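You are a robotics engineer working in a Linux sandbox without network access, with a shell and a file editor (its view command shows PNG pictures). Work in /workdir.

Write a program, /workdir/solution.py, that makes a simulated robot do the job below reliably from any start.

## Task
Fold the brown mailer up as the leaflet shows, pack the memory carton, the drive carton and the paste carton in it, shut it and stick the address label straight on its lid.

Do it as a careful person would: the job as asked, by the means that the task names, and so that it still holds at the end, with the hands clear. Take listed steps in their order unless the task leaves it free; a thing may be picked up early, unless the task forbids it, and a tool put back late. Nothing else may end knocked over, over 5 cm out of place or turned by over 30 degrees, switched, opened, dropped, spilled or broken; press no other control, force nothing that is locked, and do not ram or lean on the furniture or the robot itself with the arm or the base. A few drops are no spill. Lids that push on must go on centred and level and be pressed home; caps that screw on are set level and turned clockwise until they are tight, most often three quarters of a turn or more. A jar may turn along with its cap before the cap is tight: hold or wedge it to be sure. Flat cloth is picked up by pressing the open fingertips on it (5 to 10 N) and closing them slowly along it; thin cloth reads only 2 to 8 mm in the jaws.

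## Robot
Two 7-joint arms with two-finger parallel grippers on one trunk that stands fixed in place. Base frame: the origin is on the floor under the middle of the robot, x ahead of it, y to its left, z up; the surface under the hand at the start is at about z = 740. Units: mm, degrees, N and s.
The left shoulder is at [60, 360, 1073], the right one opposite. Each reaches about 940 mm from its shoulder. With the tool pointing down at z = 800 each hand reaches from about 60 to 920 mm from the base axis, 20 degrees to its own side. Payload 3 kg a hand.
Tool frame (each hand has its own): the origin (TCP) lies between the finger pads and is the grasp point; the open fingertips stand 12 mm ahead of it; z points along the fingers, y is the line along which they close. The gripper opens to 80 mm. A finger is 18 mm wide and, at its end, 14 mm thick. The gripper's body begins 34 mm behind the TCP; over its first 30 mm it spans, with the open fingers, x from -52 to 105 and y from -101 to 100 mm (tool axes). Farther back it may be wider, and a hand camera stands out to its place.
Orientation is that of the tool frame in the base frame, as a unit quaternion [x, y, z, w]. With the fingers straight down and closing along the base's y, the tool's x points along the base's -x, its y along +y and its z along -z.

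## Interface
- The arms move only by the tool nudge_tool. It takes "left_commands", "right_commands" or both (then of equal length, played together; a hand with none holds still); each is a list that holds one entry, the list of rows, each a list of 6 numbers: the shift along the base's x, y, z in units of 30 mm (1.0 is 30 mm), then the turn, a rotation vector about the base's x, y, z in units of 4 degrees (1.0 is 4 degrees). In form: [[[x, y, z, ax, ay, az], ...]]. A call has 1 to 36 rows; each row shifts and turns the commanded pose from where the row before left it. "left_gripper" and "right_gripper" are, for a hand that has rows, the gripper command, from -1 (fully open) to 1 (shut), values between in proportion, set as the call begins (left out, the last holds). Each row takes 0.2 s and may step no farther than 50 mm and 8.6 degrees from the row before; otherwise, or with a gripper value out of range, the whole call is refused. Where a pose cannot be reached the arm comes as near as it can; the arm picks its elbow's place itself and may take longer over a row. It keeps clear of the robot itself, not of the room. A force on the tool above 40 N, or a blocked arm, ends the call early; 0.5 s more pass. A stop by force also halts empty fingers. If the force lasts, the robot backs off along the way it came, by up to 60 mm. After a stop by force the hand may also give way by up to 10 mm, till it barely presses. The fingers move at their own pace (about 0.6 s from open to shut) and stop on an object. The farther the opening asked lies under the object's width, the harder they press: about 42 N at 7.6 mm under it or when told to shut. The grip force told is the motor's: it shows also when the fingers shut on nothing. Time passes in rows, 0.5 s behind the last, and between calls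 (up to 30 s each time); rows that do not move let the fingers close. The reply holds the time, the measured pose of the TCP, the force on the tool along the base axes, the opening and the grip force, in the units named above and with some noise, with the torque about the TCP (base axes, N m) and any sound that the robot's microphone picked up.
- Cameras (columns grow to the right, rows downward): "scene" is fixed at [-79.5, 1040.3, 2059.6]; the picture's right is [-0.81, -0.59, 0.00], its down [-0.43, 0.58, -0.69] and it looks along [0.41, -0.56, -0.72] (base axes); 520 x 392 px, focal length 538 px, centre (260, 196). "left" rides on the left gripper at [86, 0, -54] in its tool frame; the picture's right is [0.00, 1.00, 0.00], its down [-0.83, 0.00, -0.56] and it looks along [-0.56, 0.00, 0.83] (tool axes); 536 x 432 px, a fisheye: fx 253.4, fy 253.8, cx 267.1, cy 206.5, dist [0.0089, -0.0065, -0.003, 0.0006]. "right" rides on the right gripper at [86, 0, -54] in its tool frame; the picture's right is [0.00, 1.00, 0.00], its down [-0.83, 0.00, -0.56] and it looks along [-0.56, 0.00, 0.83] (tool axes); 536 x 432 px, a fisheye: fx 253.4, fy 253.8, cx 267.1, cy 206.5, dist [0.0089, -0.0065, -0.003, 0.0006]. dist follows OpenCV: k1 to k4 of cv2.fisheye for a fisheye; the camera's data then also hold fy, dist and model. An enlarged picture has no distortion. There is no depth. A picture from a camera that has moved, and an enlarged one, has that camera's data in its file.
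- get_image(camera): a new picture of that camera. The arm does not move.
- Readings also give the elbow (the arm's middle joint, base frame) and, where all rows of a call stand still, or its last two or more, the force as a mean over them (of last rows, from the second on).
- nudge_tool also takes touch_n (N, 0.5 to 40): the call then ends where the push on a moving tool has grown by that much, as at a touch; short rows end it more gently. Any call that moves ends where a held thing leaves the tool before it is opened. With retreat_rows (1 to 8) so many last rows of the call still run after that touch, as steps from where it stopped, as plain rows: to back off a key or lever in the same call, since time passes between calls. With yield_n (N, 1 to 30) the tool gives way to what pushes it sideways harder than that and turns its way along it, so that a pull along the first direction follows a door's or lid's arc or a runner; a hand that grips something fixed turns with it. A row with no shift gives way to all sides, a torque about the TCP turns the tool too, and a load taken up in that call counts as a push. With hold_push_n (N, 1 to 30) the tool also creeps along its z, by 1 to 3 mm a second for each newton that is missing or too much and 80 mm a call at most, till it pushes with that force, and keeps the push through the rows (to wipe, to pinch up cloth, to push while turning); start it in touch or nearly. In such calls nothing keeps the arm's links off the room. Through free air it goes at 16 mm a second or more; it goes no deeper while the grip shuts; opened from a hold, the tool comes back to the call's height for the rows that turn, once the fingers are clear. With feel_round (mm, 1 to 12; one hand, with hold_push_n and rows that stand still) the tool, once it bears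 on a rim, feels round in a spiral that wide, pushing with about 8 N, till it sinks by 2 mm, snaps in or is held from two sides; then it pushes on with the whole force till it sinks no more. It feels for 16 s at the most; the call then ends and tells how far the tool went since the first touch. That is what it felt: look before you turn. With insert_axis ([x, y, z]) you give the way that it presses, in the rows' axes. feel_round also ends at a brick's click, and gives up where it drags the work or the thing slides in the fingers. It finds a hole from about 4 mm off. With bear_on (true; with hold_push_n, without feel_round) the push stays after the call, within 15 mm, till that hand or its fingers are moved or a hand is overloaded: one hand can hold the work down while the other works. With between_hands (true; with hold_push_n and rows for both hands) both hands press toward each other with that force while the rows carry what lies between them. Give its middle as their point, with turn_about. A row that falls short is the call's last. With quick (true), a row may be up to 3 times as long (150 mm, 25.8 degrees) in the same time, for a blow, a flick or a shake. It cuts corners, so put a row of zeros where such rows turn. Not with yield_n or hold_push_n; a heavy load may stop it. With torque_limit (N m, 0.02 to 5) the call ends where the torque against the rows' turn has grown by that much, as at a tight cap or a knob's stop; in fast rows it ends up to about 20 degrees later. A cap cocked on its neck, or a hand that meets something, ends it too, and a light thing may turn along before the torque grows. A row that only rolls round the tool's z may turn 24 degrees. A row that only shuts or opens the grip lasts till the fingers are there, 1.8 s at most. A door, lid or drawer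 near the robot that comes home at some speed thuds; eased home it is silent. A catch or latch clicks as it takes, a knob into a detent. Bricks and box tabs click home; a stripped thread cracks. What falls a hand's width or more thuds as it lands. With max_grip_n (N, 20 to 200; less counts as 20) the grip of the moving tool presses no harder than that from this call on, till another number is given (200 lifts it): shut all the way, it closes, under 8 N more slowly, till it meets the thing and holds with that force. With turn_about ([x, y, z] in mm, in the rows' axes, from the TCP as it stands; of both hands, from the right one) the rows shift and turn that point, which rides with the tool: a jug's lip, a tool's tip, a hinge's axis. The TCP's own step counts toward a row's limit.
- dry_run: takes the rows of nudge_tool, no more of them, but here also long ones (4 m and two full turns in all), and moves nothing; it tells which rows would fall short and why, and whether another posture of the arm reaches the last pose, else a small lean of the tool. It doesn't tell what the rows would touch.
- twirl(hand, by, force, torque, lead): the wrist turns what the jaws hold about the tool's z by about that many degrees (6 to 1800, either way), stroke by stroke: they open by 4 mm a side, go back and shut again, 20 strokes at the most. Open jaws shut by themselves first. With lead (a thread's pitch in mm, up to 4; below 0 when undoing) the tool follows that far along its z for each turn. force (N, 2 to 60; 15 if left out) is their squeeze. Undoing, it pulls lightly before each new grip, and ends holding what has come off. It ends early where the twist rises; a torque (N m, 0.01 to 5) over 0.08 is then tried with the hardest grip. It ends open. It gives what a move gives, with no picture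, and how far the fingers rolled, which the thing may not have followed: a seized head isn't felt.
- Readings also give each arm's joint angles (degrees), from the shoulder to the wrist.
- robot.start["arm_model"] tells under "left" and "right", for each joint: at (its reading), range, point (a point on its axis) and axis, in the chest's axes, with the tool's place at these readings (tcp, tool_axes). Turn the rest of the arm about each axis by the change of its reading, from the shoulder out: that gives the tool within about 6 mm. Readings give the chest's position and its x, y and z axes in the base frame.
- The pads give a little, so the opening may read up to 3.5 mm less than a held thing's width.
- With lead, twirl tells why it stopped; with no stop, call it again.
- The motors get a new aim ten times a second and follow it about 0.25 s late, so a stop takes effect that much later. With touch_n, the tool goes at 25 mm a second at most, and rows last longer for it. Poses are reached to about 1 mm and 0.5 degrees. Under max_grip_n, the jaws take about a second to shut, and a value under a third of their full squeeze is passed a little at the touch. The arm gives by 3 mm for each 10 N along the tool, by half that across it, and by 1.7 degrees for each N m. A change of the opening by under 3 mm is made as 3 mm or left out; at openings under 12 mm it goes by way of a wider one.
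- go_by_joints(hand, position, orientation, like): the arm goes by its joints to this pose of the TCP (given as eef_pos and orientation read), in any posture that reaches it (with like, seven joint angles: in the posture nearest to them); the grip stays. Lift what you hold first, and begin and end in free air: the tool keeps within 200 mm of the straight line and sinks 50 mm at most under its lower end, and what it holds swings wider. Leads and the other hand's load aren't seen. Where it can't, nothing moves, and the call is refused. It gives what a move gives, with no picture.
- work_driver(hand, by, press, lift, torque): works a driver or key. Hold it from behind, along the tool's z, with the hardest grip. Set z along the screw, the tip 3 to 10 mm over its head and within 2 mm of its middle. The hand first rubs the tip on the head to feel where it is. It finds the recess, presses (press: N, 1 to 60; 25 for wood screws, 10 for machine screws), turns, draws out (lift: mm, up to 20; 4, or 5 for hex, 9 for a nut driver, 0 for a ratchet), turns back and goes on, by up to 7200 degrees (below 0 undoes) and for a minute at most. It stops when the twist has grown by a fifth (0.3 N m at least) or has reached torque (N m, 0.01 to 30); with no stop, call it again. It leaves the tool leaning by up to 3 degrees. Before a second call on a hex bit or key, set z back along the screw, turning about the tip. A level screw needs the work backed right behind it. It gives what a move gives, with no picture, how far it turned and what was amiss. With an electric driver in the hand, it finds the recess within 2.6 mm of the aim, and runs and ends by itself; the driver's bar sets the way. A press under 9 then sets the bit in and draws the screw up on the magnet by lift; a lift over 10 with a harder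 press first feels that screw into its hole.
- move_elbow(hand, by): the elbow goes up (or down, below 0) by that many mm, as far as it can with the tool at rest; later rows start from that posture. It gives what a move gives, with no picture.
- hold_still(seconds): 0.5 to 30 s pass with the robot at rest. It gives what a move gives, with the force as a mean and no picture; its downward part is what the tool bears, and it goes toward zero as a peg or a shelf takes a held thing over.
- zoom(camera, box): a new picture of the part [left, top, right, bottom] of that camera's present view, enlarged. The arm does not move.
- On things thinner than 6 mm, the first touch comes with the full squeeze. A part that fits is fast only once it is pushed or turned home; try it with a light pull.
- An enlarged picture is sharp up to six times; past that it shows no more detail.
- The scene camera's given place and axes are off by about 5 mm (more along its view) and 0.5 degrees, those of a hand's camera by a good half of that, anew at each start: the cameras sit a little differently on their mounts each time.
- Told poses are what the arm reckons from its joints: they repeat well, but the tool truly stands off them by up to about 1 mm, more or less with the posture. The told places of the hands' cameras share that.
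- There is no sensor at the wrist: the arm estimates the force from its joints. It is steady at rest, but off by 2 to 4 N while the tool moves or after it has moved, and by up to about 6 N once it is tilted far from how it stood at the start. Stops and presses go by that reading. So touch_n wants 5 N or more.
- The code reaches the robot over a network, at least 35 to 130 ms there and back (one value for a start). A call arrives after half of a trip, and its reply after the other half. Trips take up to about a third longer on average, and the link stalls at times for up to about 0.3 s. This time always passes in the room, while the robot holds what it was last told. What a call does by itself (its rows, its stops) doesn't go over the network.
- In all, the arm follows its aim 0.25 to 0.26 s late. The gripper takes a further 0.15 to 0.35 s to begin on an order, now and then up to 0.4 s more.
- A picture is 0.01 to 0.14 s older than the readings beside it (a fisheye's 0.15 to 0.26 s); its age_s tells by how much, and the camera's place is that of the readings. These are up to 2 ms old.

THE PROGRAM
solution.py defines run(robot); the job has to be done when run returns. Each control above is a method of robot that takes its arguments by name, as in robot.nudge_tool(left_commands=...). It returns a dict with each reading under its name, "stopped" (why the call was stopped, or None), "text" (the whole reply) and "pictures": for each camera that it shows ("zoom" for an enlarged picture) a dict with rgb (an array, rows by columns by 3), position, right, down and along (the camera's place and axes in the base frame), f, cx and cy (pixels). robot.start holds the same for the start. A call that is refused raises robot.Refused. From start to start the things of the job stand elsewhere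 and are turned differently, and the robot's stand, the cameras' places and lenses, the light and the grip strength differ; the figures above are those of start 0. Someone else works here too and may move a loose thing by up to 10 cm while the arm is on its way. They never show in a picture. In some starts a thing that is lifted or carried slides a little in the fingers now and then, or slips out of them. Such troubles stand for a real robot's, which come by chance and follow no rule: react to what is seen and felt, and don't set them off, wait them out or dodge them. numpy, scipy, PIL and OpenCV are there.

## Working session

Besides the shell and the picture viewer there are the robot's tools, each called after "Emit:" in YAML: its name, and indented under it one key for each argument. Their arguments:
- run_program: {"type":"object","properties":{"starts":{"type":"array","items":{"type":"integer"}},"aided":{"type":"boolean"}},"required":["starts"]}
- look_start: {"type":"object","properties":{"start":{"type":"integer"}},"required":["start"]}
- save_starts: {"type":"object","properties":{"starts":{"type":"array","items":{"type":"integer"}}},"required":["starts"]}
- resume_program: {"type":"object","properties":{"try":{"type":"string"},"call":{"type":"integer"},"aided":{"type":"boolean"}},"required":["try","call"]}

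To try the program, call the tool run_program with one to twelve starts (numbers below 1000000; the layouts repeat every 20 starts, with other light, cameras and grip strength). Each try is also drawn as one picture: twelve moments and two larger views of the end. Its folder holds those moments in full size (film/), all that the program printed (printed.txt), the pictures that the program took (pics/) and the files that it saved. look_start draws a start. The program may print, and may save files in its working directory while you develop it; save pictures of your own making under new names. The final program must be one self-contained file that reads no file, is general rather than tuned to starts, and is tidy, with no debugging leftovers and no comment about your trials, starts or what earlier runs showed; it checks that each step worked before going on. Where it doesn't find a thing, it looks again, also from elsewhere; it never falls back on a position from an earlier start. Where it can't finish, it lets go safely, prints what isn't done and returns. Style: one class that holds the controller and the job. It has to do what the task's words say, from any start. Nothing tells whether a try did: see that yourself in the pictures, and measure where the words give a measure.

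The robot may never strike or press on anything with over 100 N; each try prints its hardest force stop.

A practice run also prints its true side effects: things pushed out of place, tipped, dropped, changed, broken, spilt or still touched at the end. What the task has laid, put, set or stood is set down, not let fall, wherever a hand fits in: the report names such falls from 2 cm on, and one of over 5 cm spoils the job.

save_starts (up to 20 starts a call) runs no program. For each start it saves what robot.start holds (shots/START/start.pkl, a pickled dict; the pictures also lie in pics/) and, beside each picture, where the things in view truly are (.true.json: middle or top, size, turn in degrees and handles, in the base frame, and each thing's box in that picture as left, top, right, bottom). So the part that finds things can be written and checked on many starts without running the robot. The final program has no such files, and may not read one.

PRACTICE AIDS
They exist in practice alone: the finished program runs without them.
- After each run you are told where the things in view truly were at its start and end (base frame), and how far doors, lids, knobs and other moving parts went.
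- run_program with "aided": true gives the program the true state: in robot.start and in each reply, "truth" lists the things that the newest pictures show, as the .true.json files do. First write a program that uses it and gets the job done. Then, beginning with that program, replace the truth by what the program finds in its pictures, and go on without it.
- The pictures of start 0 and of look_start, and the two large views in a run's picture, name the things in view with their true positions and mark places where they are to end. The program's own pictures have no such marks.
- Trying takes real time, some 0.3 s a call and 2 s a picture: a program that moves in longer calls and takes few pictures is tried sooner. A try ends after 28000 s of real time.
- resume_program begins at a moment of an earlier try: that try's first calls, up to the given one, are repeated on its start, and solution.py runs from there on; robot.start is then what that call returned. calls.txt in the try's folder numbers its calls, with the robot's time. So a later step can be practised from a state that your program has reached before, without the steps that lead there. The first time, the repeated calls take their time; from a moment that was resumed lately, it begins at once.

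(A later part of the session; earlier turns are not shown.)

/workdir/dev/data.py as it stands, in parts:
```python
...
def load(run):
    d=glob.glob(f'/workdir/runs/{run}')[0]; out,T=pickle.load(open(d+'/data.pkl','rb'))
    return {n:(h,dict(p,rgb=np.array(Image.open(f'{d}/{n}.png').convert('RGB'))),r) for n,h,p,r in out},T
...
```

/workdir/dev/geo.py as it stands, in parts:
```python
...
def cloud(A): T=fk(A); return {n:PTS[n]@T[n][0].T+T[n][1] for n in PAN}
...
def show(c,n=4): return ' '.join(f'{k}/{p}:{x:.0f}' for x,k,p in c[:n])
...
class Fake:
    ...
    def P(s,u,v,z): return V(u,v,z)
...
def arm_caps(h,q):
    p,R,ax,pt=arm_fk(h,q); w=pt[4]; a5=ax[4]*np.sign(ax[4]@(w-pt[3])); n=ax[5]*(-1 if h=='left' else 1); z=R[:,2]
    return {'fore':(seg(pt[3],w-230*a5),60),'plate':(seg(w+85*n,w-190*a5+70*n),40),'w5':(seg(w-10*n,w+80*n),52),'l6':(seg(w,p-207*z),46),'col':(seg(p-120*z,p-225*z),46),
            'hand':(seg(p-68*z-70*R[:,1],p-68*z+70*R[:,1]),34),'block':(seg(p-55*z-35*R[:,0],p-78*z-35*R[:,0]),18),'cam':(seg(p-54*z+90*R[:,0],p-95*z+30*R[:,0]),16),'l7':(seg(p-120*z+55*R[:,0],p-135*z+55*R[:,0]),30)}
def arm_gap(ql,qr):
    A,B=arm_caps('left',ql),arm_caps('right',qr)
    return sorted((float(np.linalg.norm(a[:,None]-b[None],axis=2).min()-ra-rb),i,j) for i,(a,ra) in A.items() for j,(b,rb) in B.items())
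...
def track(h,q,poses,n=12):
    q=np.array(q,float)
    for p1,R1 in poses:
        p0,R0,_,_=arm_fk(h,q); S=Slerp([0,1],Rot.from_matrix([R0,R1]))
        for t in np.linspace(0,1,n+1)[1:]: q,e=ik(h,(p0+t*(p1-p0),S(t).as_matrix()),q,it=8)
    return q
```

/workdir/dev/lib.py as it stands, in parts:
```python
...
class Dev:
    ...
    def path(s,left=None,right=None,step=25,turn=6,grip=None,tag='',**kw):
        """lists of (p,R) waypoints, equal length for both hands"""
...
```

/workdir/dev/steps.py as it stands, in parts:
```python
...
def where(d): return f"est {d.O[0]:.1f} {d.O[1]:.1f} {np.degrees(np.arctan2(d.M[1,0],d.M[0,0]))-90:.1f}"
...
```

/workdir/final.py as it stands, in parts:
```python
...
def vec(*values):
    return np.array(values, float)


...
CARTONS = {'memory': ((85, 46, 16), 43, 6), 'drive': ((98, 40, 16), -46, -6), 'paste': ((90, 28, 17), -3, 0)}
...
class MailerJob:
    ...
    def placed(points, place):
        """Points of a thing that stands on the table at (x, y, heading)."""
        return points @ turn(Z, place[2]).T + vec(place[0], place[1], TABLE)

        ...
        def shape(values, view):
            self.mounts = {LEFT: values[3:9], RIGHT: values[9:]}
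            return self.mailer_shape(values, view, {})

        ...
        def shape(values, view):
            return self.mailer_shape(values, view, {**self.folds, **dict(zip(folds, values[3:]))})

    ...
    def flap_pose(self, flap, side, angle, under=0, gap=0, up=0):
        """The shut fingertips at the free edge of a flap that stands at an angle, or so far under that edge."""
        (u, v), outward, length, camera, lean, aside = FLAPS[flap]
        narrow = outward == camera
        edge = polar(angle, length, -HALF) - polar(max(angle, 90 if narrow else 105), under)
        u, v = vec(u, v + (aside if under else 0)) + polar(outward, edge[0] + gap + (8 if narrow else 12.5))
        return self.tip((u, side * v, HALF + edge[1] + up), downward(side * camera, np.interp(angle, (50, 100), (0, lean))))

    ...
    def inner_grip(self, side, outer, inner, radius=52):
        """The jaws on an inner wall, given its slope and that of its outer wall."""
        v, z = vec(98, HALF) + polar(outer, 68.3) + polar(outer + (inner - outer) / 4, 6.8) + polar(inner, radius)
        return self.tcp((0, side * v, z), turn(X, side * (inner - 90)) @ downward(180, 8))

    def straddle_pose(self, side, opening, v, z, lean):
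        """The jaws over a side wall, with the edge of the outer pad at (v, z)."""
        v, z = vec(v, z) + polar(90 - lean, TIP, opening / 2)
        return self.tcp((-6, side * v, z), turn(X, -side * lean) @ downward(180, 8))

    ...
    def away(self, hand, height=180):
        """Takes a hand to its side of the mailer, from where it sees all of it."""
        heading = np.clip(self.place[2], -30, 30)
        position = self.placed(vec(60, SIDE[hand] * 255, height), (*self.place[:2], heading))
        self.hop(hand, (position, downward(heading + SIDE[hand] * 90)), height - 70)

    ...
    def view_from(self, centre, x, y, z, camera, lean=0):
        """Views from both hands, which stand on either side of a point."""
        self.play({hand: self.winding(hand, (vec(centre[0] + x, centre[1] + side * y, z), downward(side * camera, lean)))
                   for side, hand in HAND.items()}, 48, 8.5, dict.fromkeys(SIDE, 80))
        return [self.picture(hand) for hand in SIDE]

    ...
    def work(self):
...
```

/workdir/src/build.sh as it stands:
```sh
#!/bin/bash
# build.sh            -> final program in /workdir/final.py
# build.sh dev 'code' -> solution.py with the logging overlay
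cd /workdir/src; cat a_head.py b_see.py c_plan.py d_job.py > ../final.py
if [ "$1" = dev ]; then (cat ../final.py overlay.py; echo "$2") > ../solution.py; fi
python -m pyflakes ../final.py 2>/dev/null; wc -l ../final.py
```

View /tmp/z.png

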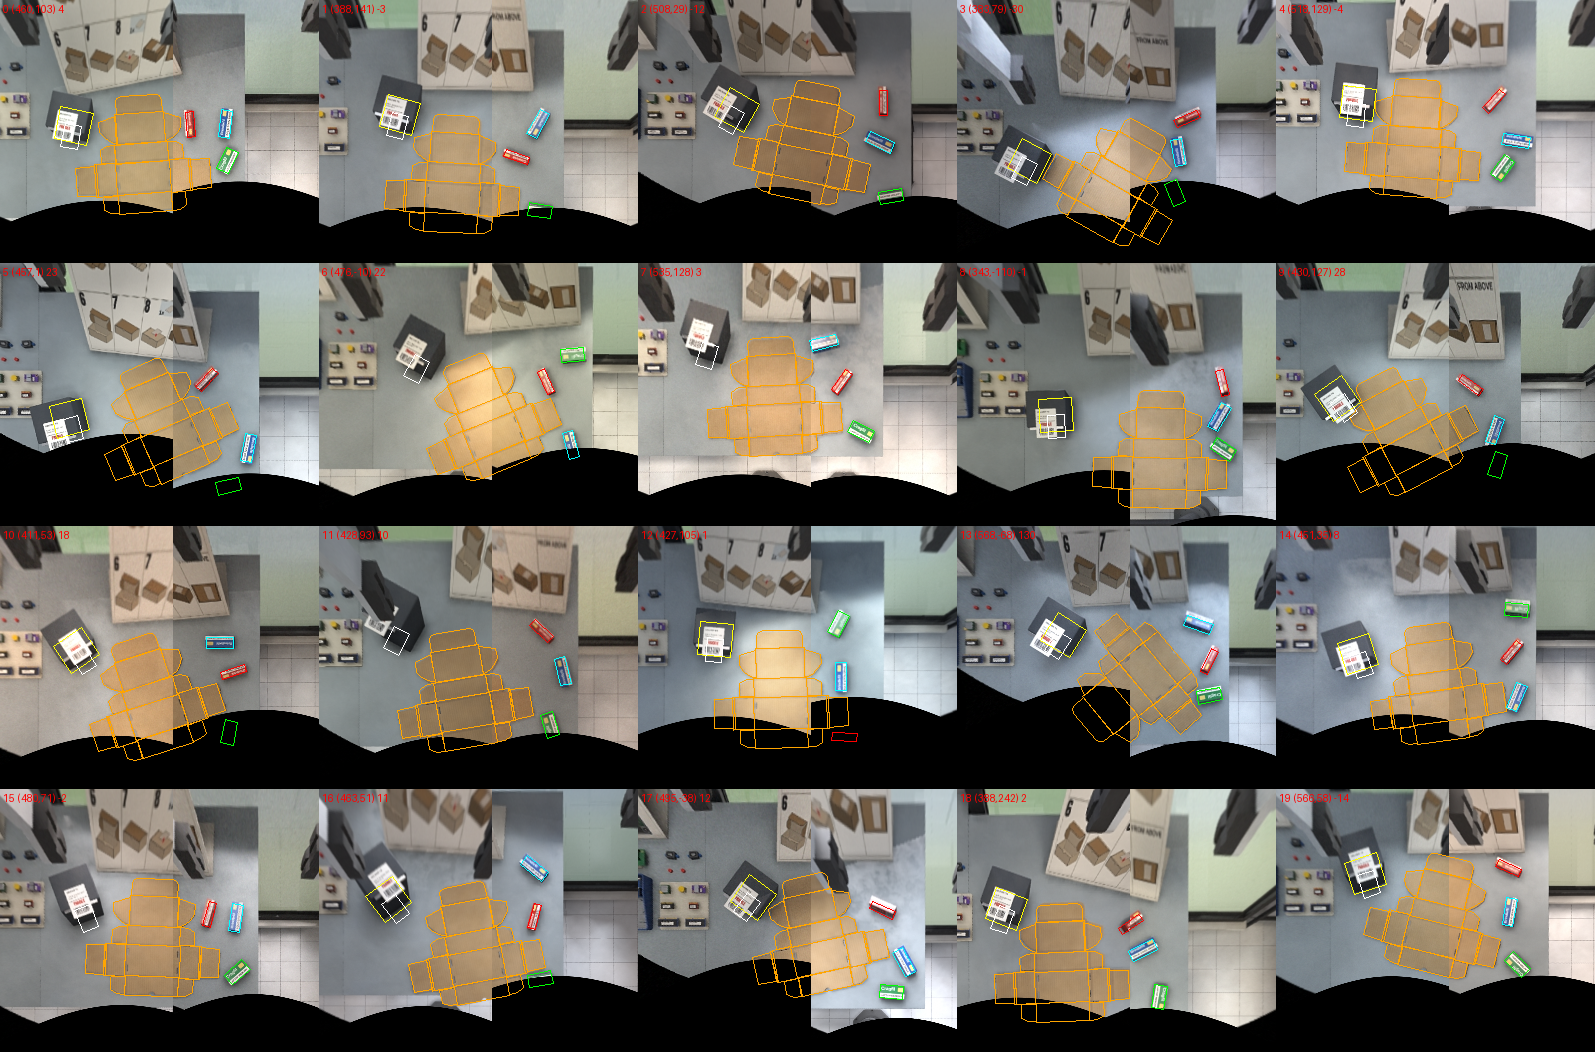

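```bash
cd /workdir; which gcc cc g++ tcc clang; python3 -c "import numba" ; grep -h "would meet" runs/073_start*/log.txt | grep -v '\*\*' | cut -c1-330 | head -12; grep -c . runs/046_start11/printed.txt; python3 - <<'E'
import pickle
st=pickle.load(open('/workdir/shots/14/start.pkl','rb'))
print(st['arm_model']['right']); print([k for k in st])
E
```

```text
[43] t66 logged/raise_front/loosen l(-126.5,20.7,94.5) F(-1,-2,1) w0 j10,158,-2,18,-62  |err [1.7 0.7 0.1] t0 left hand out of reach, approached as far as the arm can: row 1 (row 1: the arm would meet the other arm; short by 6.0 mm and 0.0 degrees)
[186] t282 fold_back_ear/lift_flap/bend r(86.2,-97.5,55.0) F(-2,-1,-0) w0 j22,125,-19,20,-24 LBE=85 RBE=102 RFE=89 |err [ 0.6 -0.1 -0.1] t0 right hand out of reach, approached as far as the arm can: row 6 (row 6: the arm would meet the other arm; short by 5.0 mm and 0.0 degrees)
[211] t313 lift_flap/bend/push r(85.3,-122.7,31.7) F(1,-1,-1) w0 j22,119,-28,29,-17 LBE=85 RBE=71 RFE=89 |err [ 0.7 -0.5 -0.1] t0 right hand out of reach, approached as far as the arm can: row 5 (row 5: the arm would meet the robot's body; short by 2.0 mm and 0.0 degrees)
[212] t316 fold_back_ear/lift_flap/bend r(86.3,-97.0,54.6) F(-2,-0,-1) w0 j26,119,-25,24,-19 LBE=85 RBE=103 RFE=89 |err [ 0.6 -0.5 -0.1] t0 right hand out of reach, approached as far as the arm can: row 7 (row 7: the arm would meet the other arm; short by 5.0 mm and 0.0 degrees)
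24
{'at': [2.83, -3.36, 1.77, 132.37, 0.13, 50.99, 4.47], 'range': [[-164.0, 164.0], [-99.0, 99.0], [-164.0, 164.0], [6.0, 174.0], [-164.0, 164.0], [-33.0, 179.0], [-209.0, 119.0]], 'point': [[60.0, -360.0, 0.0], [60.0, -360.0, 0.0], [41.5, -360.9, 315.5], [123.6, -354.3, 320.3], [472.8, -326.6, 142.7], [472.8, -326.6, 142.7], [560.5, -319.7, 35.7]], 'axis': [[0.0, 0.0, 1.0], [-0.0494, 0.9988, 0.0], [-0.0585, -0.0029, 0.9983], [-0.0801, 0.9968, -0.0018], [0.7746, 0.0611, -0.6294], [-0.0787, 0.9969, -0.0001], [0.0001, -0.0001, -1.0]], 'slides': [False, False, False, False, False, False, False], 'tcp': [560.6, -319.7, -64.3], 'tool_axes': [[-1.0, -0.0008, -0.0001], [-0.0008, 1.0, -0.0001], [0.0001, -0.0001, -1.0]]}
['stopped', 'text', 'time', 'left_eef_pos', 'left_orientation', 'left_contact_force', 'left_wrist_torque', 'left_grip_width', 'left_finger_force', 'left_joint angles', 'left_elbow', 'right_eef_pos', 'right_orientation', 'right_contact_force', 'right_wrist_torque', 'right_grip_width', 'right_finger_force', 'right_joint angles', 'right_elbow', 'chest position', 'chest axes', 'pictures', 'arm_model']which: no gcc in (/usr/local/sbin:/usr/local/bin:/usr/sbin:/usr/bin:/sbin:/bin)
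which: no cc in (/usr/local/sbin:/usr/local/bin:/usr/sbin:/usr/bin:/sbin:/bin)
which: no g++ in (/usr/local/sbin:/usr/local/bin:/usr/sbin:/usr/bin:/sbin:/bin)
which: no tcc in (/usr/local/sbin:/usr/local/bin:/usr/sbin:/usr/bin:/sbin:/bin)
which: no clang in (/usr/local/sbin:/usr/local/bin:/usr/sbin:/usr/bin:/sbin:/bin)
Traceback (most recent call last):
  File "<string>", line 1, in <module>
    import numba
ModuleNotFoundError: No module named 'numba'
```

```bash
cd /workdir; for s in 100 104 107 118 119; do echo == $s; grep -E "logged/fold_wall/crease_wall|clamp/grip" runs/073_start$s/log.txt | grep crease | sed -n 3,4p | cut -c1-250; done; tail -3 runs/073_start104/calls.txt | cut -c1-200; ls runs/073_start104/film
```

```text
== 100
[241] t370 crease_wall/clamp/grip l(-0.0,193.6,53.8) F(0,-1,0) w3 j-6,145,92,20,-63 LBE=83 LFE=88 LIW=11 LWT=53 L=11 RBE=85 RLW=2 |err [-1.1 -1.2 -0.2] t0 
[242] t374 logged/fold_wall/crease_wall l(-0.5,74.5,123.4) F(-3,3,1) w3 j-54,132,-4,43,44 BW=85 LBE=89 LFE=89 LOW=89 LWT=26 L=13 RLW=2 |err [ 0.9 -1.2 -0.2] t0 
== 104
[274] t416 crease_wall/clamp/grip l(-0.1,193.4,53.4) F(0,-2,1) w3 j32,146,73,12,-60 LBE=86 LFE=89 LIW=59 LWT=6 L=8 RBE=84 RLW=4 |err [-2.3  2.1  0.2] t0 
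[275] t419 logged/fold_wall/crease_wall l(-1.7,124.3,115.0) F(-1,-1,1) w3 j-28,144,-29,32,51 LBE=86 LFE=89 LIW=61 LLW=-2 LOW=38 LWT=6 L=12 RBE=84 RLW=5 |err [-0.3 12.1 -0.8] t4 
== 107
[239] t368 crease_wall/clamp/grip l(-0.5,194.7,53.6) F(-1,-0,0) w3 j-17,145,82,27,-64 LBE=84 LFE=88 LIW=58 LWT=7 L=8 RBE=85 RLW=8 |err [-1.3 -0.1  0.2] t0 
[240] t372 logged/fold_wall/crease_wall l(-1.1,75.4,124.7) F(-1,3,1) w3 j-65,139,-1,37,34 FW=86 LBE=89 LFE=89 LIW=28 LOW=86 LWT=3 L=11 RLW=17 |err [-0.3  2.9  1.2] t0 
== 118
[307] t468 crease_wall/clamp/grip l(-0.5,194.3,52.8) F(-0,1,-2) w2 j124,151,79,46,-83 LBE=85 LFE=88 LIW=62 LOW=2 LWT=2 L=15 RBE=84 RLW=4 TF=13 |err [ 6.6 -0.2  0.8] t0 
[308] t472 logged/fold_wall/crease_wall l(-2.6,101.1,125.0) F(-3,2,-2) w3 j95,163,53,24,-23 LBE=85 LFE=88 LIW=46 LOW=60 L=14 RBE=84 RLW=10 TF=11 |err [ 6.6 15.8 -2.2] t2 
== 119
[213] t333 crease_wall/clamp/grip l(-0.5,193.2,54.4) F(2,-1,1) w2 j60,153,53,-6,-41 LBE=85 LFE=87 LIW=59 LWT=6 L=9 RBE=84 RLW=6 |err [-4.   1.7 -0.3] t0 
[214] t336 logged/fold_wall/crease_wall l(-2.0,124.8,114.1) F(1,5,1) w2 j-24,144,-27,35,57 LBE=86 LFE=87 LIW=63 LOW=36 LWT=6 L=9 RBE=84 RLW=12 |err [-7.  12.7 -2.3] t3 
300 461.4 s nudge_tool
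301 465.2 s nudge_tool
302 467.3 s nudge_tool
00_0s.png
01_36s.png
02_61s.png
03_79s.png
04_101s.png
05_131s.png
06_164s.png
07_204s.png
08_260s.png
09_307s.png
10_387s.png
11_467s.png
```

```bash
cd /workdir; grep -E " r\(" runs/073_start104/log.txt | awk -F'[][]' '$2<275' | tail -2 | cut -c1-200; grep LOOK runs/073_start104/log.txt | awk -F'[][]' '$2<275' | tail -1; cat > /tmp/a.py <<'E'
import sys; sys.path[:0]=['/workdir','/workdir/dev']
from geo import *
import final as F
for st,nn in ((104,275),(119,214),(100,242),(107,240),(118,308)):
    meta=pickle.load(open(f'runs/073_start{st}/meta.pkl','rb'))
    m=[x for x in meta if x['n']<nn][-1]; j=F.MailerJob.__new__(F.MailerJob); j.place=m['place']
    ql=m['reading']['left_joint angles']; qr=m['reading']['right_joint angles']
    print(st,m['n'],j.place,np.round(ql),np.round(qr))
    q=track('left',ql,[j.flap_pose('inner',1,0,0,-14,6),j.flap_pose('inner',1,60,11),j.flap_pose('inner',1,112,11),j.flap_pose('inner',1,56,1,12,15),j.straddle_pose(1,45,230,90,22),j.straddle_pose(1,45,205,24,22),j.inner_grip(1,2,66)])
    for sl in ((12, 74), (24, 82), (35, 90), (50, 99), (60, 104), (70, 109), (80, 113), (90, 116)):
        q=track('left',q,[j.inner_grip(1,*sl)])
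        C=cloud(dict(FW=88,BW=88,L=10,LBE=86,RBE=86,LFE=88,RFE=88)); P=j.placed(np.vstack([C[n] for n in ('L','T','LLW','RLW')]),j.place)
        g=sorted((float(np.linalg.norm(a[:,None]-P[None],axis=2).min()-r),k) for k,(a,r) in arm_caps('left',q).items())
        print('  ',sl,np.round(q).astype(int),[(round(a),b,c) for a,b,c in arm_gap(q,qr)[:2]],[(round(a),b) for a,b in g[:2]])
E
python3 /tmp/a.py
```

```text
[252] t380 logged/raise_back/stand_lid r(43.9,-84.8,170.4) F(1,2,7) w3 j78,140,39,-3,-119 LBE=86 LFE=89 LOW=-3 L=11 RBE=85 |err [ 0.4 -1.   1.2] t1 
[253] t382 stand_lid/press_down/push r(44.3,-84.6,170.4) F(-0,1,7) w3 j78,140,39,-3,-119 LBE=86 LFE=89 LOW=-3 L=11 RBE=85 |err [ 0.4 -1.   1.2] t1 
[257] t388 LOOK ('left',) [0.98, 0.98] moved 2.1 err [ 0.8 -0.9  1. ] left inner 2/1
104 257 [476.4  55.2  -3.1] [  3.   6.   6. 150.  -1.  24.   6.] [ -45.   53.   78.  140.   39.   -3. -119.]
   (12, 74) [ -6  17  25 149  55   8 -39] [(189, 'w5', 'block'), (197, 'plate', 'block')] [(22, 'hand'), (41, 'block')]
   (24, 82) [ 13  12   8 152  30   7 -12] [(183, 'w5', 'hand'), (184, 'hand', 'block')] [(21, 'hand'), (22, 'block')]
   (35, 90) [ 36  10 -15 152   2  11  16] [(160, 'hand', 'block'), (163, 'hand', 'hand')] [(6, 'block'), (20, 'hand')]
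   (50, 99) [ 50  10 -27 148 -20  20  39] [(131, 'hand', 'block'), (132, 'hand', 'hand')] [(4, 'block'), (19, 'col')]
   (60, 104) [ 54  10 -28 145 -26  26  46] [(112, 'hand', 'hand'), (114, 'hand', 'block')] [(3, 'block'), (9, 'col')]
   (70, 109) [ 57  11 -28 142 -29  33  51] [(94, 'hand', 'hand'), (98, 'hand', 'block')] [(-1, 'block'), (6, 'col')]
   (80, 113) [ 59  13 -27 139 -30  38  54] [(77, 'hand', 'hand'), (85, 'hand', 'block')] [(-2, 'block'), (6, 'col')]
   (90, 116) [ 61  15 -26 136 -30  42  55] [(63, 'hand', 'hand'), (68, 'col', 'block')] [(-1, 'block'), (7, 'col')]
119 196 [491.7  70.7   6.1] [-24.   4.  30. 154.  -6.  22.  17.] [ -40.   54.   71.  131.   18.   10. -105.]
   (12, 74) [-29  19  45 154  42  -2 -22] [(206, 'w5', 'block'), (207, 'w5', 'hand')] [(22, 'hand'), (41, 'block')]
   (24, 82) [  5  11  13 155  23   4   2] [(183, 'hand', 'block'), (186, 'hand', 'hand')] [(21, 'hand'), (22, 'block')]
   (35, 90) [ 31   9 -13 154  -7  10  31] [(159, 'hand', 'block'), (161, 'hand', 'hand')] [(6, 'block'), (20, 'hand')]
   (50, 99) [ 41   8 -20 149 -24  22  49] [(130, 'hand', 'block'), (130, 'hand', 'hand')] [(4, 'block'), (19, 'col')]
   (60, 104) [ 44   9 -19 145 -28  29  54] [(111, 'hand', 'hand'), (113, 'hand', 'block')] [(3, 'block'), (9, 'col')]
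   (70, 109) [ 47  10 -18 141 -29  36  58] [(92, 'hand', 'hand'), (97, 'hand', 'block')] [(-1, 'block'), (6, 'col')]
   (80, 113) [ 49  12 -17 138 -30  42  60] [(76, 'hand', 'hand'), (84, 'hand', 'block')] [(-2, 'block'), (6, 'col')]
   (90, 116) [ 50  15 -17 134 -29  46  61] [(62, 'hand', 'hand'), (67, 'col', 'block')] [(-1, 'block'), (7, 'col')]
100 224 [474.2  19.3   0.5] [ 44.   6. -29. 152.   7.  23.  10.] [ -53.   54.   76.  142.   15.    4. -103.]
   (12, 74) [ 33  16  -6 147  76  12 -45] [(185, 'w5', 'block'), (193, 'plate', 'block')] [(22, 'hand'), (41, 'block')]
   (24, 82) [ 46  14 -17 150  48   9 -16] [(179, 'w5', 'hand'), (183, 'w5', 'block')] [(21, 'hand'), (22, 'block')]
   (35, 90) [ 67  14 -38 151  20  12  12] [(160, 'hand', 'block'), (163, 'hand', 'hand')] [(6, 'block'), (20, 'hand')]
   (50, 99) [ 85  17 -54 147   4  21  29] [(131, 'hand', 'block'), (132, 'hand', 'hand')] [(4, 'block'), (19, 'col')]
   (60, 104) [ 91  19 -57 143   0  27  35] [(113, 'hand', 'hand'), (114, 'hand', 'block')] [(3, 'block'), (9, 'col')]
   (70, 109) [ 94  23 -58 140  -2  33  38] [(94, 'hand', 'hand'), (98, 'hand', 'block')] [(-1, 'block'), (6, 'col')]
   (80, 113) [ 96  26 -57 136  -2  39  40] [(77, 'hand', 'hand'), (85, 'hand', 'block')] [(-2, 'block'), (6, 'col')]
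   (90, 116) [ 96  29 -56 132  -2  43  42] [(63, 'hand', 'hand'), (68, 'col', 'block')] [(-1, 'block'), (7, 'col')]
107 222 [513.2 138.7   6.1] [ 44.   8. -43. 151.  14.  24.  -6.] [-28.  57.  67. 122.   9.   8. -93.]
   (12, 74) [ 30  16 -21 147  74  19 -53] [(178, 'w5', 'block'), (187, 'plate', 'block')] [(22, 'hand'), (41, 'block')]
   (24, 82) [ 39  14 -26 150  55  13 -32] [(155, 'w5', 'block'), (159, 'w5', 'hand')] [(21, 'hand'), (22, 'block')]
   (35, 90) [ 57  14 -42 152  30  12  -6] [(150, 'w5', 'hand'), (156, 'hand', 'block')] [(6, 'block'), (20, 'hand')]
   (50, 99) [ 80  18 -62 150  14  18  13] [(127, 'hand', 'block'), (128, 'hand', 'hand')] [(4, 'block'), (19, 'col')]
   (60, 104) [ 88  22 -67 148  11  23  18] [(109, 'hand', 'hand'), (110, 'hand', 'block')] [(3, 'block'), (9, 'col')]
   (70, 109) [ 93  26 -69 145   9  28  23] [(90, 'hand', 'hand'), (95, 'hand', 'block')] [(-1, 'block'), (6, 'col')]
   (80, 113) [ 95  30 -68 142   8  32  25] [(73, 'hand', 'hand'), (82, 'hand', 'block')] [(-2, 'block'), (6, 'col')]
   (90, 116) [ 96  33 -67 139   8  36  28] [(59, 'hand', 'hand'), (64, 'col', 'block')] [(-1, 'block'), (7, 'col')]
118 290 [406.3 207.1  -9.1] [-102.  -24.   99.  154.   50.   32.  -56.] [  60.   18.   -9.  126.  125.   26. -151.]
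   (12, 74) [-122  -19  121  154   75   34  -77] [(191, 'w5', 'block'), (199, 'plate', 'w5')] [(22, 'hand'), (41, 'block')]
   (24, 82) [-111  -14  116  157   69   22  -67] [(145, 'w5', 'block'), (155, 'plate', 'block')] [(21, 'hand'), (22, 'block')]
   (35, 90) [-95 -13 107 161  59  14 -53] [(104, 'w5', 'block'), (112, 'plate', 'block')] [(6, 'block'), (20, 'hand')]
   (50, 99) [-76 -23  98 163  56  15 -41] [(71, 'w5', 'block'), (72, 'w5', 'hand')] [(4, 'block'), (19, 'col')]
   (60, 104) [-69 -30  97 163  55  18 -34] [(48, 'w5', 'hand'), (56, 'plate', 'hand')] [(3, 'block'), (9, 'col')]
   (70, 109) [-64 -38  97 162  53  21 -27] [(27, 'w5', 'hand'), (34, 'plate', 'hand')] [(-1, 'block'), (6, 'col')]
   (80, 113) [-60 -43  98 162  51  25 -21] [(13, 'w5', 'hand'), (20, 'plate', 'hand')] [(-2, 'block'), (6, 'col')]
   (90, 116) [-58 -48  99 161  50  28 -16] [(5, 'w5', 'hand'), (13, 'plate', 'hand')] [(-1, 'block'), (7, 'col')]
```

```bash
cd /workdir; cat > src/kin.py <<'E'
"""batched arm kinematics that mimic the robot's pseudo-inverse tracking"""
import sys; sys.path[:0]=['/workdir','/workdir/dev']
import numpy as np, pickle
from scipy.spatial.transform import Rotation as Rot
np.set_printoptions(precision=1, suppress=True, linewidth=220)
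AM=pickle.load(open('/workdir/shots/14/start.pkl','rb'))['arm_model']
LIM=np.array(AM['left']['range']); CH=np.array([0,0,1073.])
def K(a): return np.array([[0,-a[2],a[1]],[a[2],0,-a[0]],[-a[1],a[0],0]])
MOD={h:[(np.array(a)/np.linalg.norm(a),np.array(c),q0) for a,c,q0 in zip(m['axis'],m['point'],m['at'])] for h,m in AM.items() if h in('left','right')}
def fk(h,q):
    N=len(q); R=np.tile(np.eye(3),(N,1,1)); t=np.zeros((N,3)); ax=np.empty((N,7,3)); pt=np.empty((N,7,3))
    for i,(a,c,q0) in enumerate(MOD[h]):
        ax[:,i]=R@a; pt[:,i]=R@c+t; d=np.radians(q[:,i]-q0)[:,None,None]; k=K(a); Q=np.eye(3)+np.sin(d)*k+(1-np.cos(d))*(k@k)
        t=np.einsum('nij,nj->ni',R,c-Q@c)+t; R=R@Q
    return R@np.array(AM[h]['tcp'])+t+CH,R@np.array(AM[h]['tool_axes']).T,ax,pt+CH
def err(p,R,P,Q):
    D=Q@R.transpose(0,2,1); w=.5*np.stack([D[:,2,1]-D[:,1,2],D[:,0,2]-D[:,2,0],D[:,1,0]-D[:,0,1]],1)
    s=np.linalg.norm(w,axis=1,keepdims=True); c=(np.trace(D,axis1=1,axis2=2)[:,None]-1)/2
    return np.hstack([(P-p)/300,w*np.arctan2(s,c)/np.maximum(s,1e-9)])
def jac(p,ax,pt): return np.concatenate([np.cross(ax,p[:,None]-pt)/300,ax],2).transpose(0,2,1)
def step(h,q,P,Q,null=None,avoid=True):
    p,R,ax,pt=fk(h,q); e=err(p,R,P,Q); J=jac(p,ax,pt); Ji=J.transpose(0,2,1)@np.linalg.inv(J@J.transpose(0,2,1)+1e-3*np.eye(6))
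    n=np.linalg.norm(e,axis=1,keepdims=True); dq=np.einsum('nij,nj->ni',Ji,e*np.minimum(1,.3/np.maximum(n,1e-9)))
    g=np.zeros_like(q) if null is None else null(q,pt)
    if avoid: g=g+np.radians(np.maximum(LIM[:,0]+17-q,0)-np.maximum(q-LIM[:,1]+17,0))*.5
    dq+=g-np.einsum('nij,nj->ni',Ji@J,g)
    return np.clip(q+np.degrees(dq),LIM[:,0],LIM[:,1]),n[:,0]*300
def swivel(h,pt):
    """elbow's angle from the top, outward positive"""
    S,E,W=pt[:,0],pt[:,3],pt[:,4]; a=W-S; a/=np.linalg.norm(a,axis=1,keepdims=True); up=np.array([0,0,1.])-a*a[:,2:]; up/=np.linalg.norm(up,axis=1,keepdims=True)
    left=np.cross(up,a); return np.degrees(np.arctan2(((E-S)*left).sum(1),((E-S)*up).sum(1)))*(1 if h=='left' else -1)
def set_swivel(h,q,P,Q,psi,it=70):
    for _ in range(it):
        p,R,ax,pt=fk(h,q); n=np.linalg.svd(jac(p,ax,pt))[2][:,-1]; s0=swivel(h,pt); d=swivel(h,fk(h,q+n*.1)[3])-s0
        q=q+n*np.clip((psi-s0)*.1/np.where(abs(d)<1e-4,1e-4,d),-4,4)[:,None]; q,e=step(h,q,P,Q,avoid=False)
    return q
def like(h,P,Q,L,it=150):
    q=np.tile(np.array(L,float),(len(P),1))
    for _ in range(it): q,e=step(h,q,P,Q,lambda q,pt:np.radians(np.array(L)-q)*.15,False)
    for _ in range(5): q,e=step(h,q,P,Q,None,False)
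    return q
def caps(h,q):
    p,R,ax,pt=fk(h,q); w=pt[:,4]; a5=ax[:,4]*np.sign((ax[:,4]*(w-pt[:,3])).sum(1))[:,None]; n=ax[:,5]*(-1 if h=='left' else 1); z=R[:,:,2]
    sg=lambda a,b,k=5:a[:,None]+np.linspace(0,1,k)[None,:,None]*(b-a)[:,None]
    return {'fore':(sg(pt[:,3],w-230*a5),60),'plate':(sg(w+85*n,w-190*a5+70*n),40),'w5':(sg(w-10*n,w+80*n,3),52),'l6':(sg(w,p-207*z,3),46),'col':(sg(p-120*z,p-225*z,4),46),
            'hand':(sg(p-68*z-70*R[:,:,1],p-68*z+70*R[:,:,1],7),34),'cam':(sg(p-54*z+90*R[:,:,0],p-95*z+30*R[:,:,0],3),16)}
def gap(ql,qr):
    A,B=caps('left',ql),caps('right',qr); st=lambda C:(np.concatenate([a for a,r in C.values()],1),np.concatenate([[r]*a.shape[1] for a,r in C.values()]),np.concatenate([[k not in('hand','cam')]*a.shape[1] for k,(a,r) in C.items()]))
    (a,ra,ia),(b,rb,ib)=st(A),st(B); D=np.linalg.norm(a[:,:,None]-b[:,None],axis=3)-ra[:,None]-rb
    return np.where(ia[:,None]|ib,D,999).min((1,2))
def record(place=(480,40,0),job=None):
    """the program's rows, with no vision: list of (step, function, kind, data)"""
    import importlib, final as F, traceback
    importlib.reload(F); S=[]
    class Rb:
        class Refused(Exception): pass
        start=pickle.load(open('/workdir/shots/14/start.pkl','rb')); r=dict(start); t=0; n=0
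        def out(s): s.n+=1; return {**s.r,'stopped':None,'text':'heard: click, click\n'}
        def fn(s): return '/'.join([f.name for f in traceback.extract_stack() if f.filename.endswith('final.py') and f.name not in('play','move','call','shift','work','attempt','<lambda>','push','grip')][-2:])
        def nudge_tool(s,**a):
            out={}
            for h in F.SIDE:
                if h+'_commands' in a:
                    rows=a[h+'_commands'][0]; assert 0<len(rows)<=36; p=np.array(s.r[h+'_eef_pos']); R=Rot.from_quat(s.r[h+'_orientation']); out[h]=[]
                    for w in rows:
                        w=np.array(w); assert np.linalg.norm(w[:3])*30<=50.01 and np.linalg.norm(w[3:])*4<=8.601
                        p=p+w[:3]*30; R=Rot.from_rotvec(w[3:]*4,degrees=True)*R; out[h].append((p,R.as_matrix()))
                    s.r[h+'_eef_pos']=p; s.r[h+'_orientation']=R.as_quat(); s.r[h+'_contact_force']=[0,0,0]
                    if 'hold_push_n' in a: s.r[h+'_contact_force']=-np.array(a['insert_axis'])*9
                    if h+'_gripper' in a: assert abs(a[h+'_gripper'])<=1; s.r[h+'_grip_width']=max(3,40*(1-a[h+'_gripper']))
                    if a.get('max_grip_n')==20: s.r[h+'_grip_width']=s.w
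            s.t+=.2*len(rows)+.7; S.append((s.step,s.fn(),'rows',out,dict(j.folds),{h:s.r[h+'_grip_width'] for h in F.SIDE})); return s.out()
        def hold_still(s,seconds): s.t+=seconds; return s.out()
        def go_by_joints(s,hand,position,orientation,like):
            s.r[hand+'_eef_pos']=position; s.r[hand+'_orientation']=orientation; s.t+=3
            S.append((s.step,s.fn(),'swing',(hand,np.array(position),Rot.from_quat(orientation).as_matrix(),like),None,None)); return s.out()
    class M(job or F.MailerJob):
        def survey(s):
            s.place=F.vec(*place); s.label=F.vec(620,380,0); s.cartons={n:F.vec(x,-220,h) for n,x,h in(('memory',380,10),('drive',560,60),('paste',680,-40))}
            s.view_from(s.place,130,150,960,45); s.away('left',260)
        def make_room(s): s.work_place=[s.place,s.place]; s.away('right',260)
        def look(s,*h,**k): s.robot.t+=len(h); return 0
        def picture(s,h): s.robot.t+=1
        def seek(s,h,find,p): return p
        def pick(s,n): s.robot.w=F.CARTONS[n][0][1]; super().pick(n)
        def packed(s,*a): return True
        def label_slip(s): return np.zeros(3)
        def check_label(s): pass
        def lid_angle(s,*a): return 90
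        def attempt(s,what,step,*a,**k): s.robot.step=what; return step(*a)
    r=Rb(); j=M(r); j.work(); print(r.n,'calls',round(r.t),'s'); return S,j
def simulate(S,places,policy=None,ref=(480,40,0),show=None):
    """per step and hand: worst values over the rows, one entry a scenario"""
    places=np.array(places,float); N=len(places); Rz=Rot.from_euler('z',places[:,2:]-ref[2],degrees=True).as_matrix()
    tf=lambda p,R:(Rz@(p-(ref[0],ref[1],0))+np.c_[places[:,:2],np.zeros(N)],Rz@R)
    q={h:np.tile(AM[h]['at'],(N,1)).astype(float) for h in('left','right')}; out={}; last=None; aim={}
    for k,(st,fn,kind,data,folds,grips) in enumerate(S):
        if st!=last and policy and len(aim)==2: policy(st,q,aim)
        last=st; o=out.setdefault(st,{})
        if kind=='swing':
            h,p,R,L=data; aim[h]=tf(p,R); q[h]=like(h,*aim[h],L); continue
        for i in range(len(next(iter(data.values())))):
            for h in data:
                aim[h]=tf(*data[h][i]); q0=q[h]
                for _ in range(2): q[h],e=step(h,q[h],*aim[h])
                mg=np.minimum(q[h]-LIM[:,0],LIM[:,1]-q[h])
                for key,v in (('rate',abs(q[h]-q0).max(1)),('lim',-mg.min(1)),('err',e)):
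                    if key=='lim': o[h[0],'which']=np.where(v>o.get((h[0],key),-999),mg.argmin(1)+1,o.get((h[0],'which'),0))
                    o[h[0],key]=np.maximum(o.get((h[0],key),-999),v)
            if i%3==0 or i==len(data[h])-1: o['gap']=np.minimum(o.get('gap',999),gap(q['left'],q['right']))
        if show is not None: show(st,fn,data,q)
    return out
E
cat > /tmp/b.py <<'E'
import sys; sys.path.insert(0,'/workdir/src')
from kin import *
import time; t=time.time()
S,j=record()
W=[(x,y,h) for x in(420,480,540) for y in(-50,40,140) for h in(-12,0,18)]; PS=[0,20,40,60,80]
psi=np.repeat(PS,len(W)); places=W*len(PS)
def policy(st,q,aim):
    for h in q: q[h]=set_swivel(h,q[h],*aim[h],psi,40)
out=simulate(S,places,policy); pickle.dump(out,open('/tmp/out.pkl','wb'))
for st,o in out.items():
    s=st[-22:].ljust(23)
    for i,p in enumerate(PS):
        sl=slice(i*len(W),(i+1)*len(W))
        s+='|'+' '.join(f"{(o[h,'lim'][sl]>-8).sum():2d}/{(o[h,'rate'][sl]>22).sum():<2d}" if (h,'lim') in o else '     ' for h in 'lr')+f" g{(o['gap'][sl]<15).sum():<2d}"
    print(s)
print(time.time()-t)
E
src/build.sh; python3 /tmp/b.py
```

```text
1448 ../final.py
The mailer is folded, packed, shut and labelled.
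365 calls 670 s
find the things        | 0/5   0/8  g0 | 0/5   0/8  g0 | 0/5   0/8  g0 | 0/5   0/8  g0 | 0/5   0/8  g0 
make room              |       0/0  g0 |       0/1  g0 |       0/0  g0 |       0/0  g0 |       0/0  g0 
raise the front wall   | 0/0   3/3  g26| 6/12  5/6  g11| 9/2   2/6  g0 | 0/0   1/0  g0 | 0/0   0/0  g0 
to where there is room | 0/0   2/0  g0 | 4/0   6/4  g0 | 0/0   1/1  g0 | 0/0   0/0  g0 | 0/0   0/0  g0 
old the left front ear |12/3        g19|19/11       g0 |10/4        g0 | 8/0        g0 | 8/0        g0 
ld the right front ear | 4/2   7/6  g19|17/4  10/2  g0 | 7/1   3/0  g0 | 2/0   2/0  g0 | 1/0   2/0  g0 
fold the left back ear | 5/6   1/0  g14|14/6   8/2  g1 | 4/2   0/0  g0 | 2/0   0/0  g0 | 2/0   0/0  g0 
old the right back ear | 1/0   1/0  g17|13/2   8/3  g0 | 5/0   0/1  g0 | 1/0   0/0  g0 | 1/0   1/0  g0 
raise the back wall    | 3/5   6/16 g8 |18/1  26/13 g0 |10/1  27/9  g2 | 4/0  27/15 g2 | 9/0  27/8  g2 
fold the left wall     |12/14       g3 |18/9        g0 |18/10       g0 | 9/0        g1 |10/0        g0 
fold the right wall    |13/2  10/12 g3 | 8/0  11/10 g1 | 8/0  13/14 g2 | 0/0  16/11 g2 |15/0  16/12 g1 
pack the memory carton |15/0  17/11 g0 | 9/0  14/12 g0 | 7/0  18/10 g2 | 3/2  16/4  g2 | 2/0  16/3  g0 
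pack the drive carton  |12/0  14/2  g0 |10/0   9/3  g0 | 9/0  14/1  g1 | 3/0  14/0  g1 | 2/0  14/0  g0 
pack the paste carton  |12/0  16/3  g0 |10/0  13/4  g0 | 9/0  14/4  g1 | 3/0  15/4  g0 | 2/0  15/2  g0 
fold the right wing    |14/0  10/7  g0 |12/0  27/0  g0 | 7/0  27/1  g0 | 3/0  27/1  g0 | 3/0  27/2  g0 
fold the left wing     |14/0  10/0  g0 | 8/0   7/0  g0 | 9/0  11/0  g0 | 8/0  12/0  g0 |27/1  12/0  g0 
shut the lid           |21/5  27/0  g0 |21/8  27/0  g3 |17/9  27/0  g4 |18/9  25/0  g4 |18/5  27/1  g4 
stick the label on     |26/4  17/6  g7 |26/2  19/10 g8 |27/3  21/7  g8 |27/3  20/7  g8 |26/3  19/8  g8 
17.943750143051147
```

```bash
cd /workdir; cat > /tmp/b.py <<'E'
import sys; sys.path.insert(0,'/workdir/src')
from kin import *
S,j=record(); P=float(sys.argv[1])
def policy(st,q,aim):
    for h in q: q[h]=set_swivel(h,q[h],*aim[h],P,40)
last={}
def show(st,fn,data,q):
    for h in data:
        v=q[h][0]; mg=np.minimum(v-LIM[:,0],LIM[:,1]-v)
        if h not in last or abs(v-last[h]).max()>38 or (mg.min()<10 and abs(v-last[h]).max()>8):
            last[h]=v.copy(); print(st[-14:],fn[-22:],h[0],*np.round(v).astype(int),'s',round(swivel(h,fk(h,q[h])[3])[0]),'!' if mg.min()<10 else '')
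simulate(S,[(480,40,0)],policy,show=show)
E
python3 /tmp/b.py 55
```

```text
The mailer is folded, packed, shut and labelled.
365 calls 670 s
ind the things view_from l 4 13 14 120 -4 48 -115 s 3 
ind the things view_from r 9 17 16 113 -6 50 -106 s 5 
make room away/hop r -72 44 97 129 -49 67 -39 s 47 
the front wall raise_front l 132 -64 -109 127 -68 42 -25 s 59 
the front wall raise_front r -26 48 75 136 -66 52 5 s 46 
the front wall away/hop r -65 47 85 132 -58 60 -34 s 47 
 there is room carry_blank/take_front r -37 61 66 137 -91 39 5 s 55 
right back ear away/hop r -65 47 85 132 -58 60 -34 s 48 
right back ear lift_flap/bend r -27 65 60 111 -70 47 -20 s 53 
right back ear away/hop r -65 45 84 132 -56 58 -35 s 46 
 the back wall lift_flap/loosen r -26 73 61 93 -72 61 -32 s 58 
 the back wall away/hop r -66 52 86 132 -61 63 -32 s 52 
 the back wall hover/hop r -37 64 63 105 -44 39 39 s 54 
 the back wall raise_back r -70 99 68 135 -3 23 -117 s 94 !
 the back wall raise_back r -53 83 75 125 47 -1 -99 s 78 
 the back wall raise_back r -22 66 50 85 20 64 -65 s 45 
 the back wall raise_back/stand_lid r -48 54 75 140 22 2 -107 s 51 
 the left wall hover/hop l 105 -41 -101 146 -64 46 55 s 40 
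 the left wall fold_wall/crease_wall l 153 -37 -113 129 -65 71 80 s 34 
 the left wall fold_wall l 94 -73 -119 149 -70 20 36 s 68 
 the left wall fold_wall l 123 -59 -121 141 -92 13 78 s 52 
 the left wall fold_wall l 83 -41 -84 155 -68 44 56 s 41 
 the left wall away/hop l 102 -56 -91 134 -65 67 -39 s 57 
the right wall fold_wall/take_lid l 109 -83 -105 138 -60 26 -51 s 79 
the right wall hover/hop r -8 9 27 147 -10 25 28 s 4 
the right wall fold_wall/crease_wall r 60 23 -16 122 -23 51 59 s -6 
the right wall fold_wall r 27 16 -9 144 99 41 -70 s -3 
the right wall fold_wall r 58 25 -14 135 51 10 -3 s -6 
the right wall fold_wall r 86 -14 -72 156 -37 25 47 s 13 
the right wall away/hop r 117 -35 -99 133 -47 51 -41 s 35 
 memory carton pack/release l 117 -57 -105 140 -2 17 -88 s 55 
 memory carton round_lid/hop r 103 -41 -98 160 -82 40 68 s 41 
 memory carton pack r 163 -57 -111 118 -73 53 92 s 52 !
 memory carton pack/set_down r 162 -74 -110 112 -87 60 93 s 66 !
 memory carton pack/set_down r 160 -83 -106 112 -94 66 93 s 76 !
 memory carton pack/set_down r 157 -81 -98 114 -90 73 92 s 79 !
 memory carton pack r 104 -77 -92 149 -90 76 73 s 77 
e drive carton round_lid/hop r 117 -67 -104 129 -80 60 1 s 63 
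e drive carton round_lid/hop r 117 -58 -108 145 -91 60 79 s 56 
e drive carton pack/set_down r 155 -69 -109 120 -85 69 90 s 62 !
e drive carton pack r 104 -71 -92 149 -87 71 72 s 71 
e paste carton round_lid/hop r 137 -63 -113 105 -73 63 93 s 55 
e paste carton round_lid/hop r 116 -54 -111 146 -90 49 77 s 51 
e paste carton pack r 157 -58 -107 122 -74 61 91 s 54 !
e paste carton pack/set_down r 158 -70 -110 116 -85 64 91 s 64 !
e paste carton pack r 104 -73 -92 149 -88 73 72 s 73 
the right wing fold_wing r 90 -86 -103 147 -65 45 -50 s 84 
the right wing fold_wing r 105 -99 -109 131 -38 32 -79 s 94 !
 the left wing fold_wing/take_tuck r 114 -49 -98 137 54 33 -130 s 48 
shut the lid fork_lid/hop l 90 -49 -87 145 42 42 -121 s 49 
shut the lid fork_lid/hop l 164 -55 -121 70 -9 115 -41 s 46 !
shut the lid shut_lid/fork_lid r 117 -99 -103 149 15 -13 -197 s 98 !
shut the lid shut_lid/fork_lid l 162 -70 -110 78 -24 108 -36 s 62 !
shut the lid shut_lid/fork_lid r 101 -94 -106 157 8 -4 -190 s 95 !
shut the lid shut_lid/fork_lid l 159 -80 -104 79 -34 108 -31 s 73 !
shut the lid shut_lid/fork_lid r 102 -43 -98 150 39 28 -125 s 43 
shut the lid shut_lid l 141 -69 -99 121 -64 75 -15 s 68 
shut the lid away/hop l 102 -66 -89 134 -71 75 -36 s 67 
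k the label on take_label/hop l 108 -44 -105 121 -51 59 31 s 42 
k the label on stick_label/take_label l 24 15 -24 144 -164 28 -76 s -6 !
k the label on stick_label/take_label l 3 19 -5 135 -164 25 -86 s -1 !
k the label on stick_label/take_label l -22 20 18 135 -164 24 -98 s 6 !
k the label on stick_label/take_label l -68 28 60 134 -158 19 -136 s 24 !
k the label on stick_label/take_label l -90 16 82 137 -154 10 -133 s 17 !
k the label on stick_label l 48 9 -8 138 -89 24 -148 s -1 
k the label on stick_label r 164 -67 -112 66 -44 93 -128 s 59 !
k the label on stick_label r 164 -88 -103 79 -41 101 -116 s 79 !
k the label on stick_label l 36 -16 -20 165 -122 18 -137 s 5 !
k the label on stick_label r 154 -77 -102 112 -82 74 -97 s 73 
```

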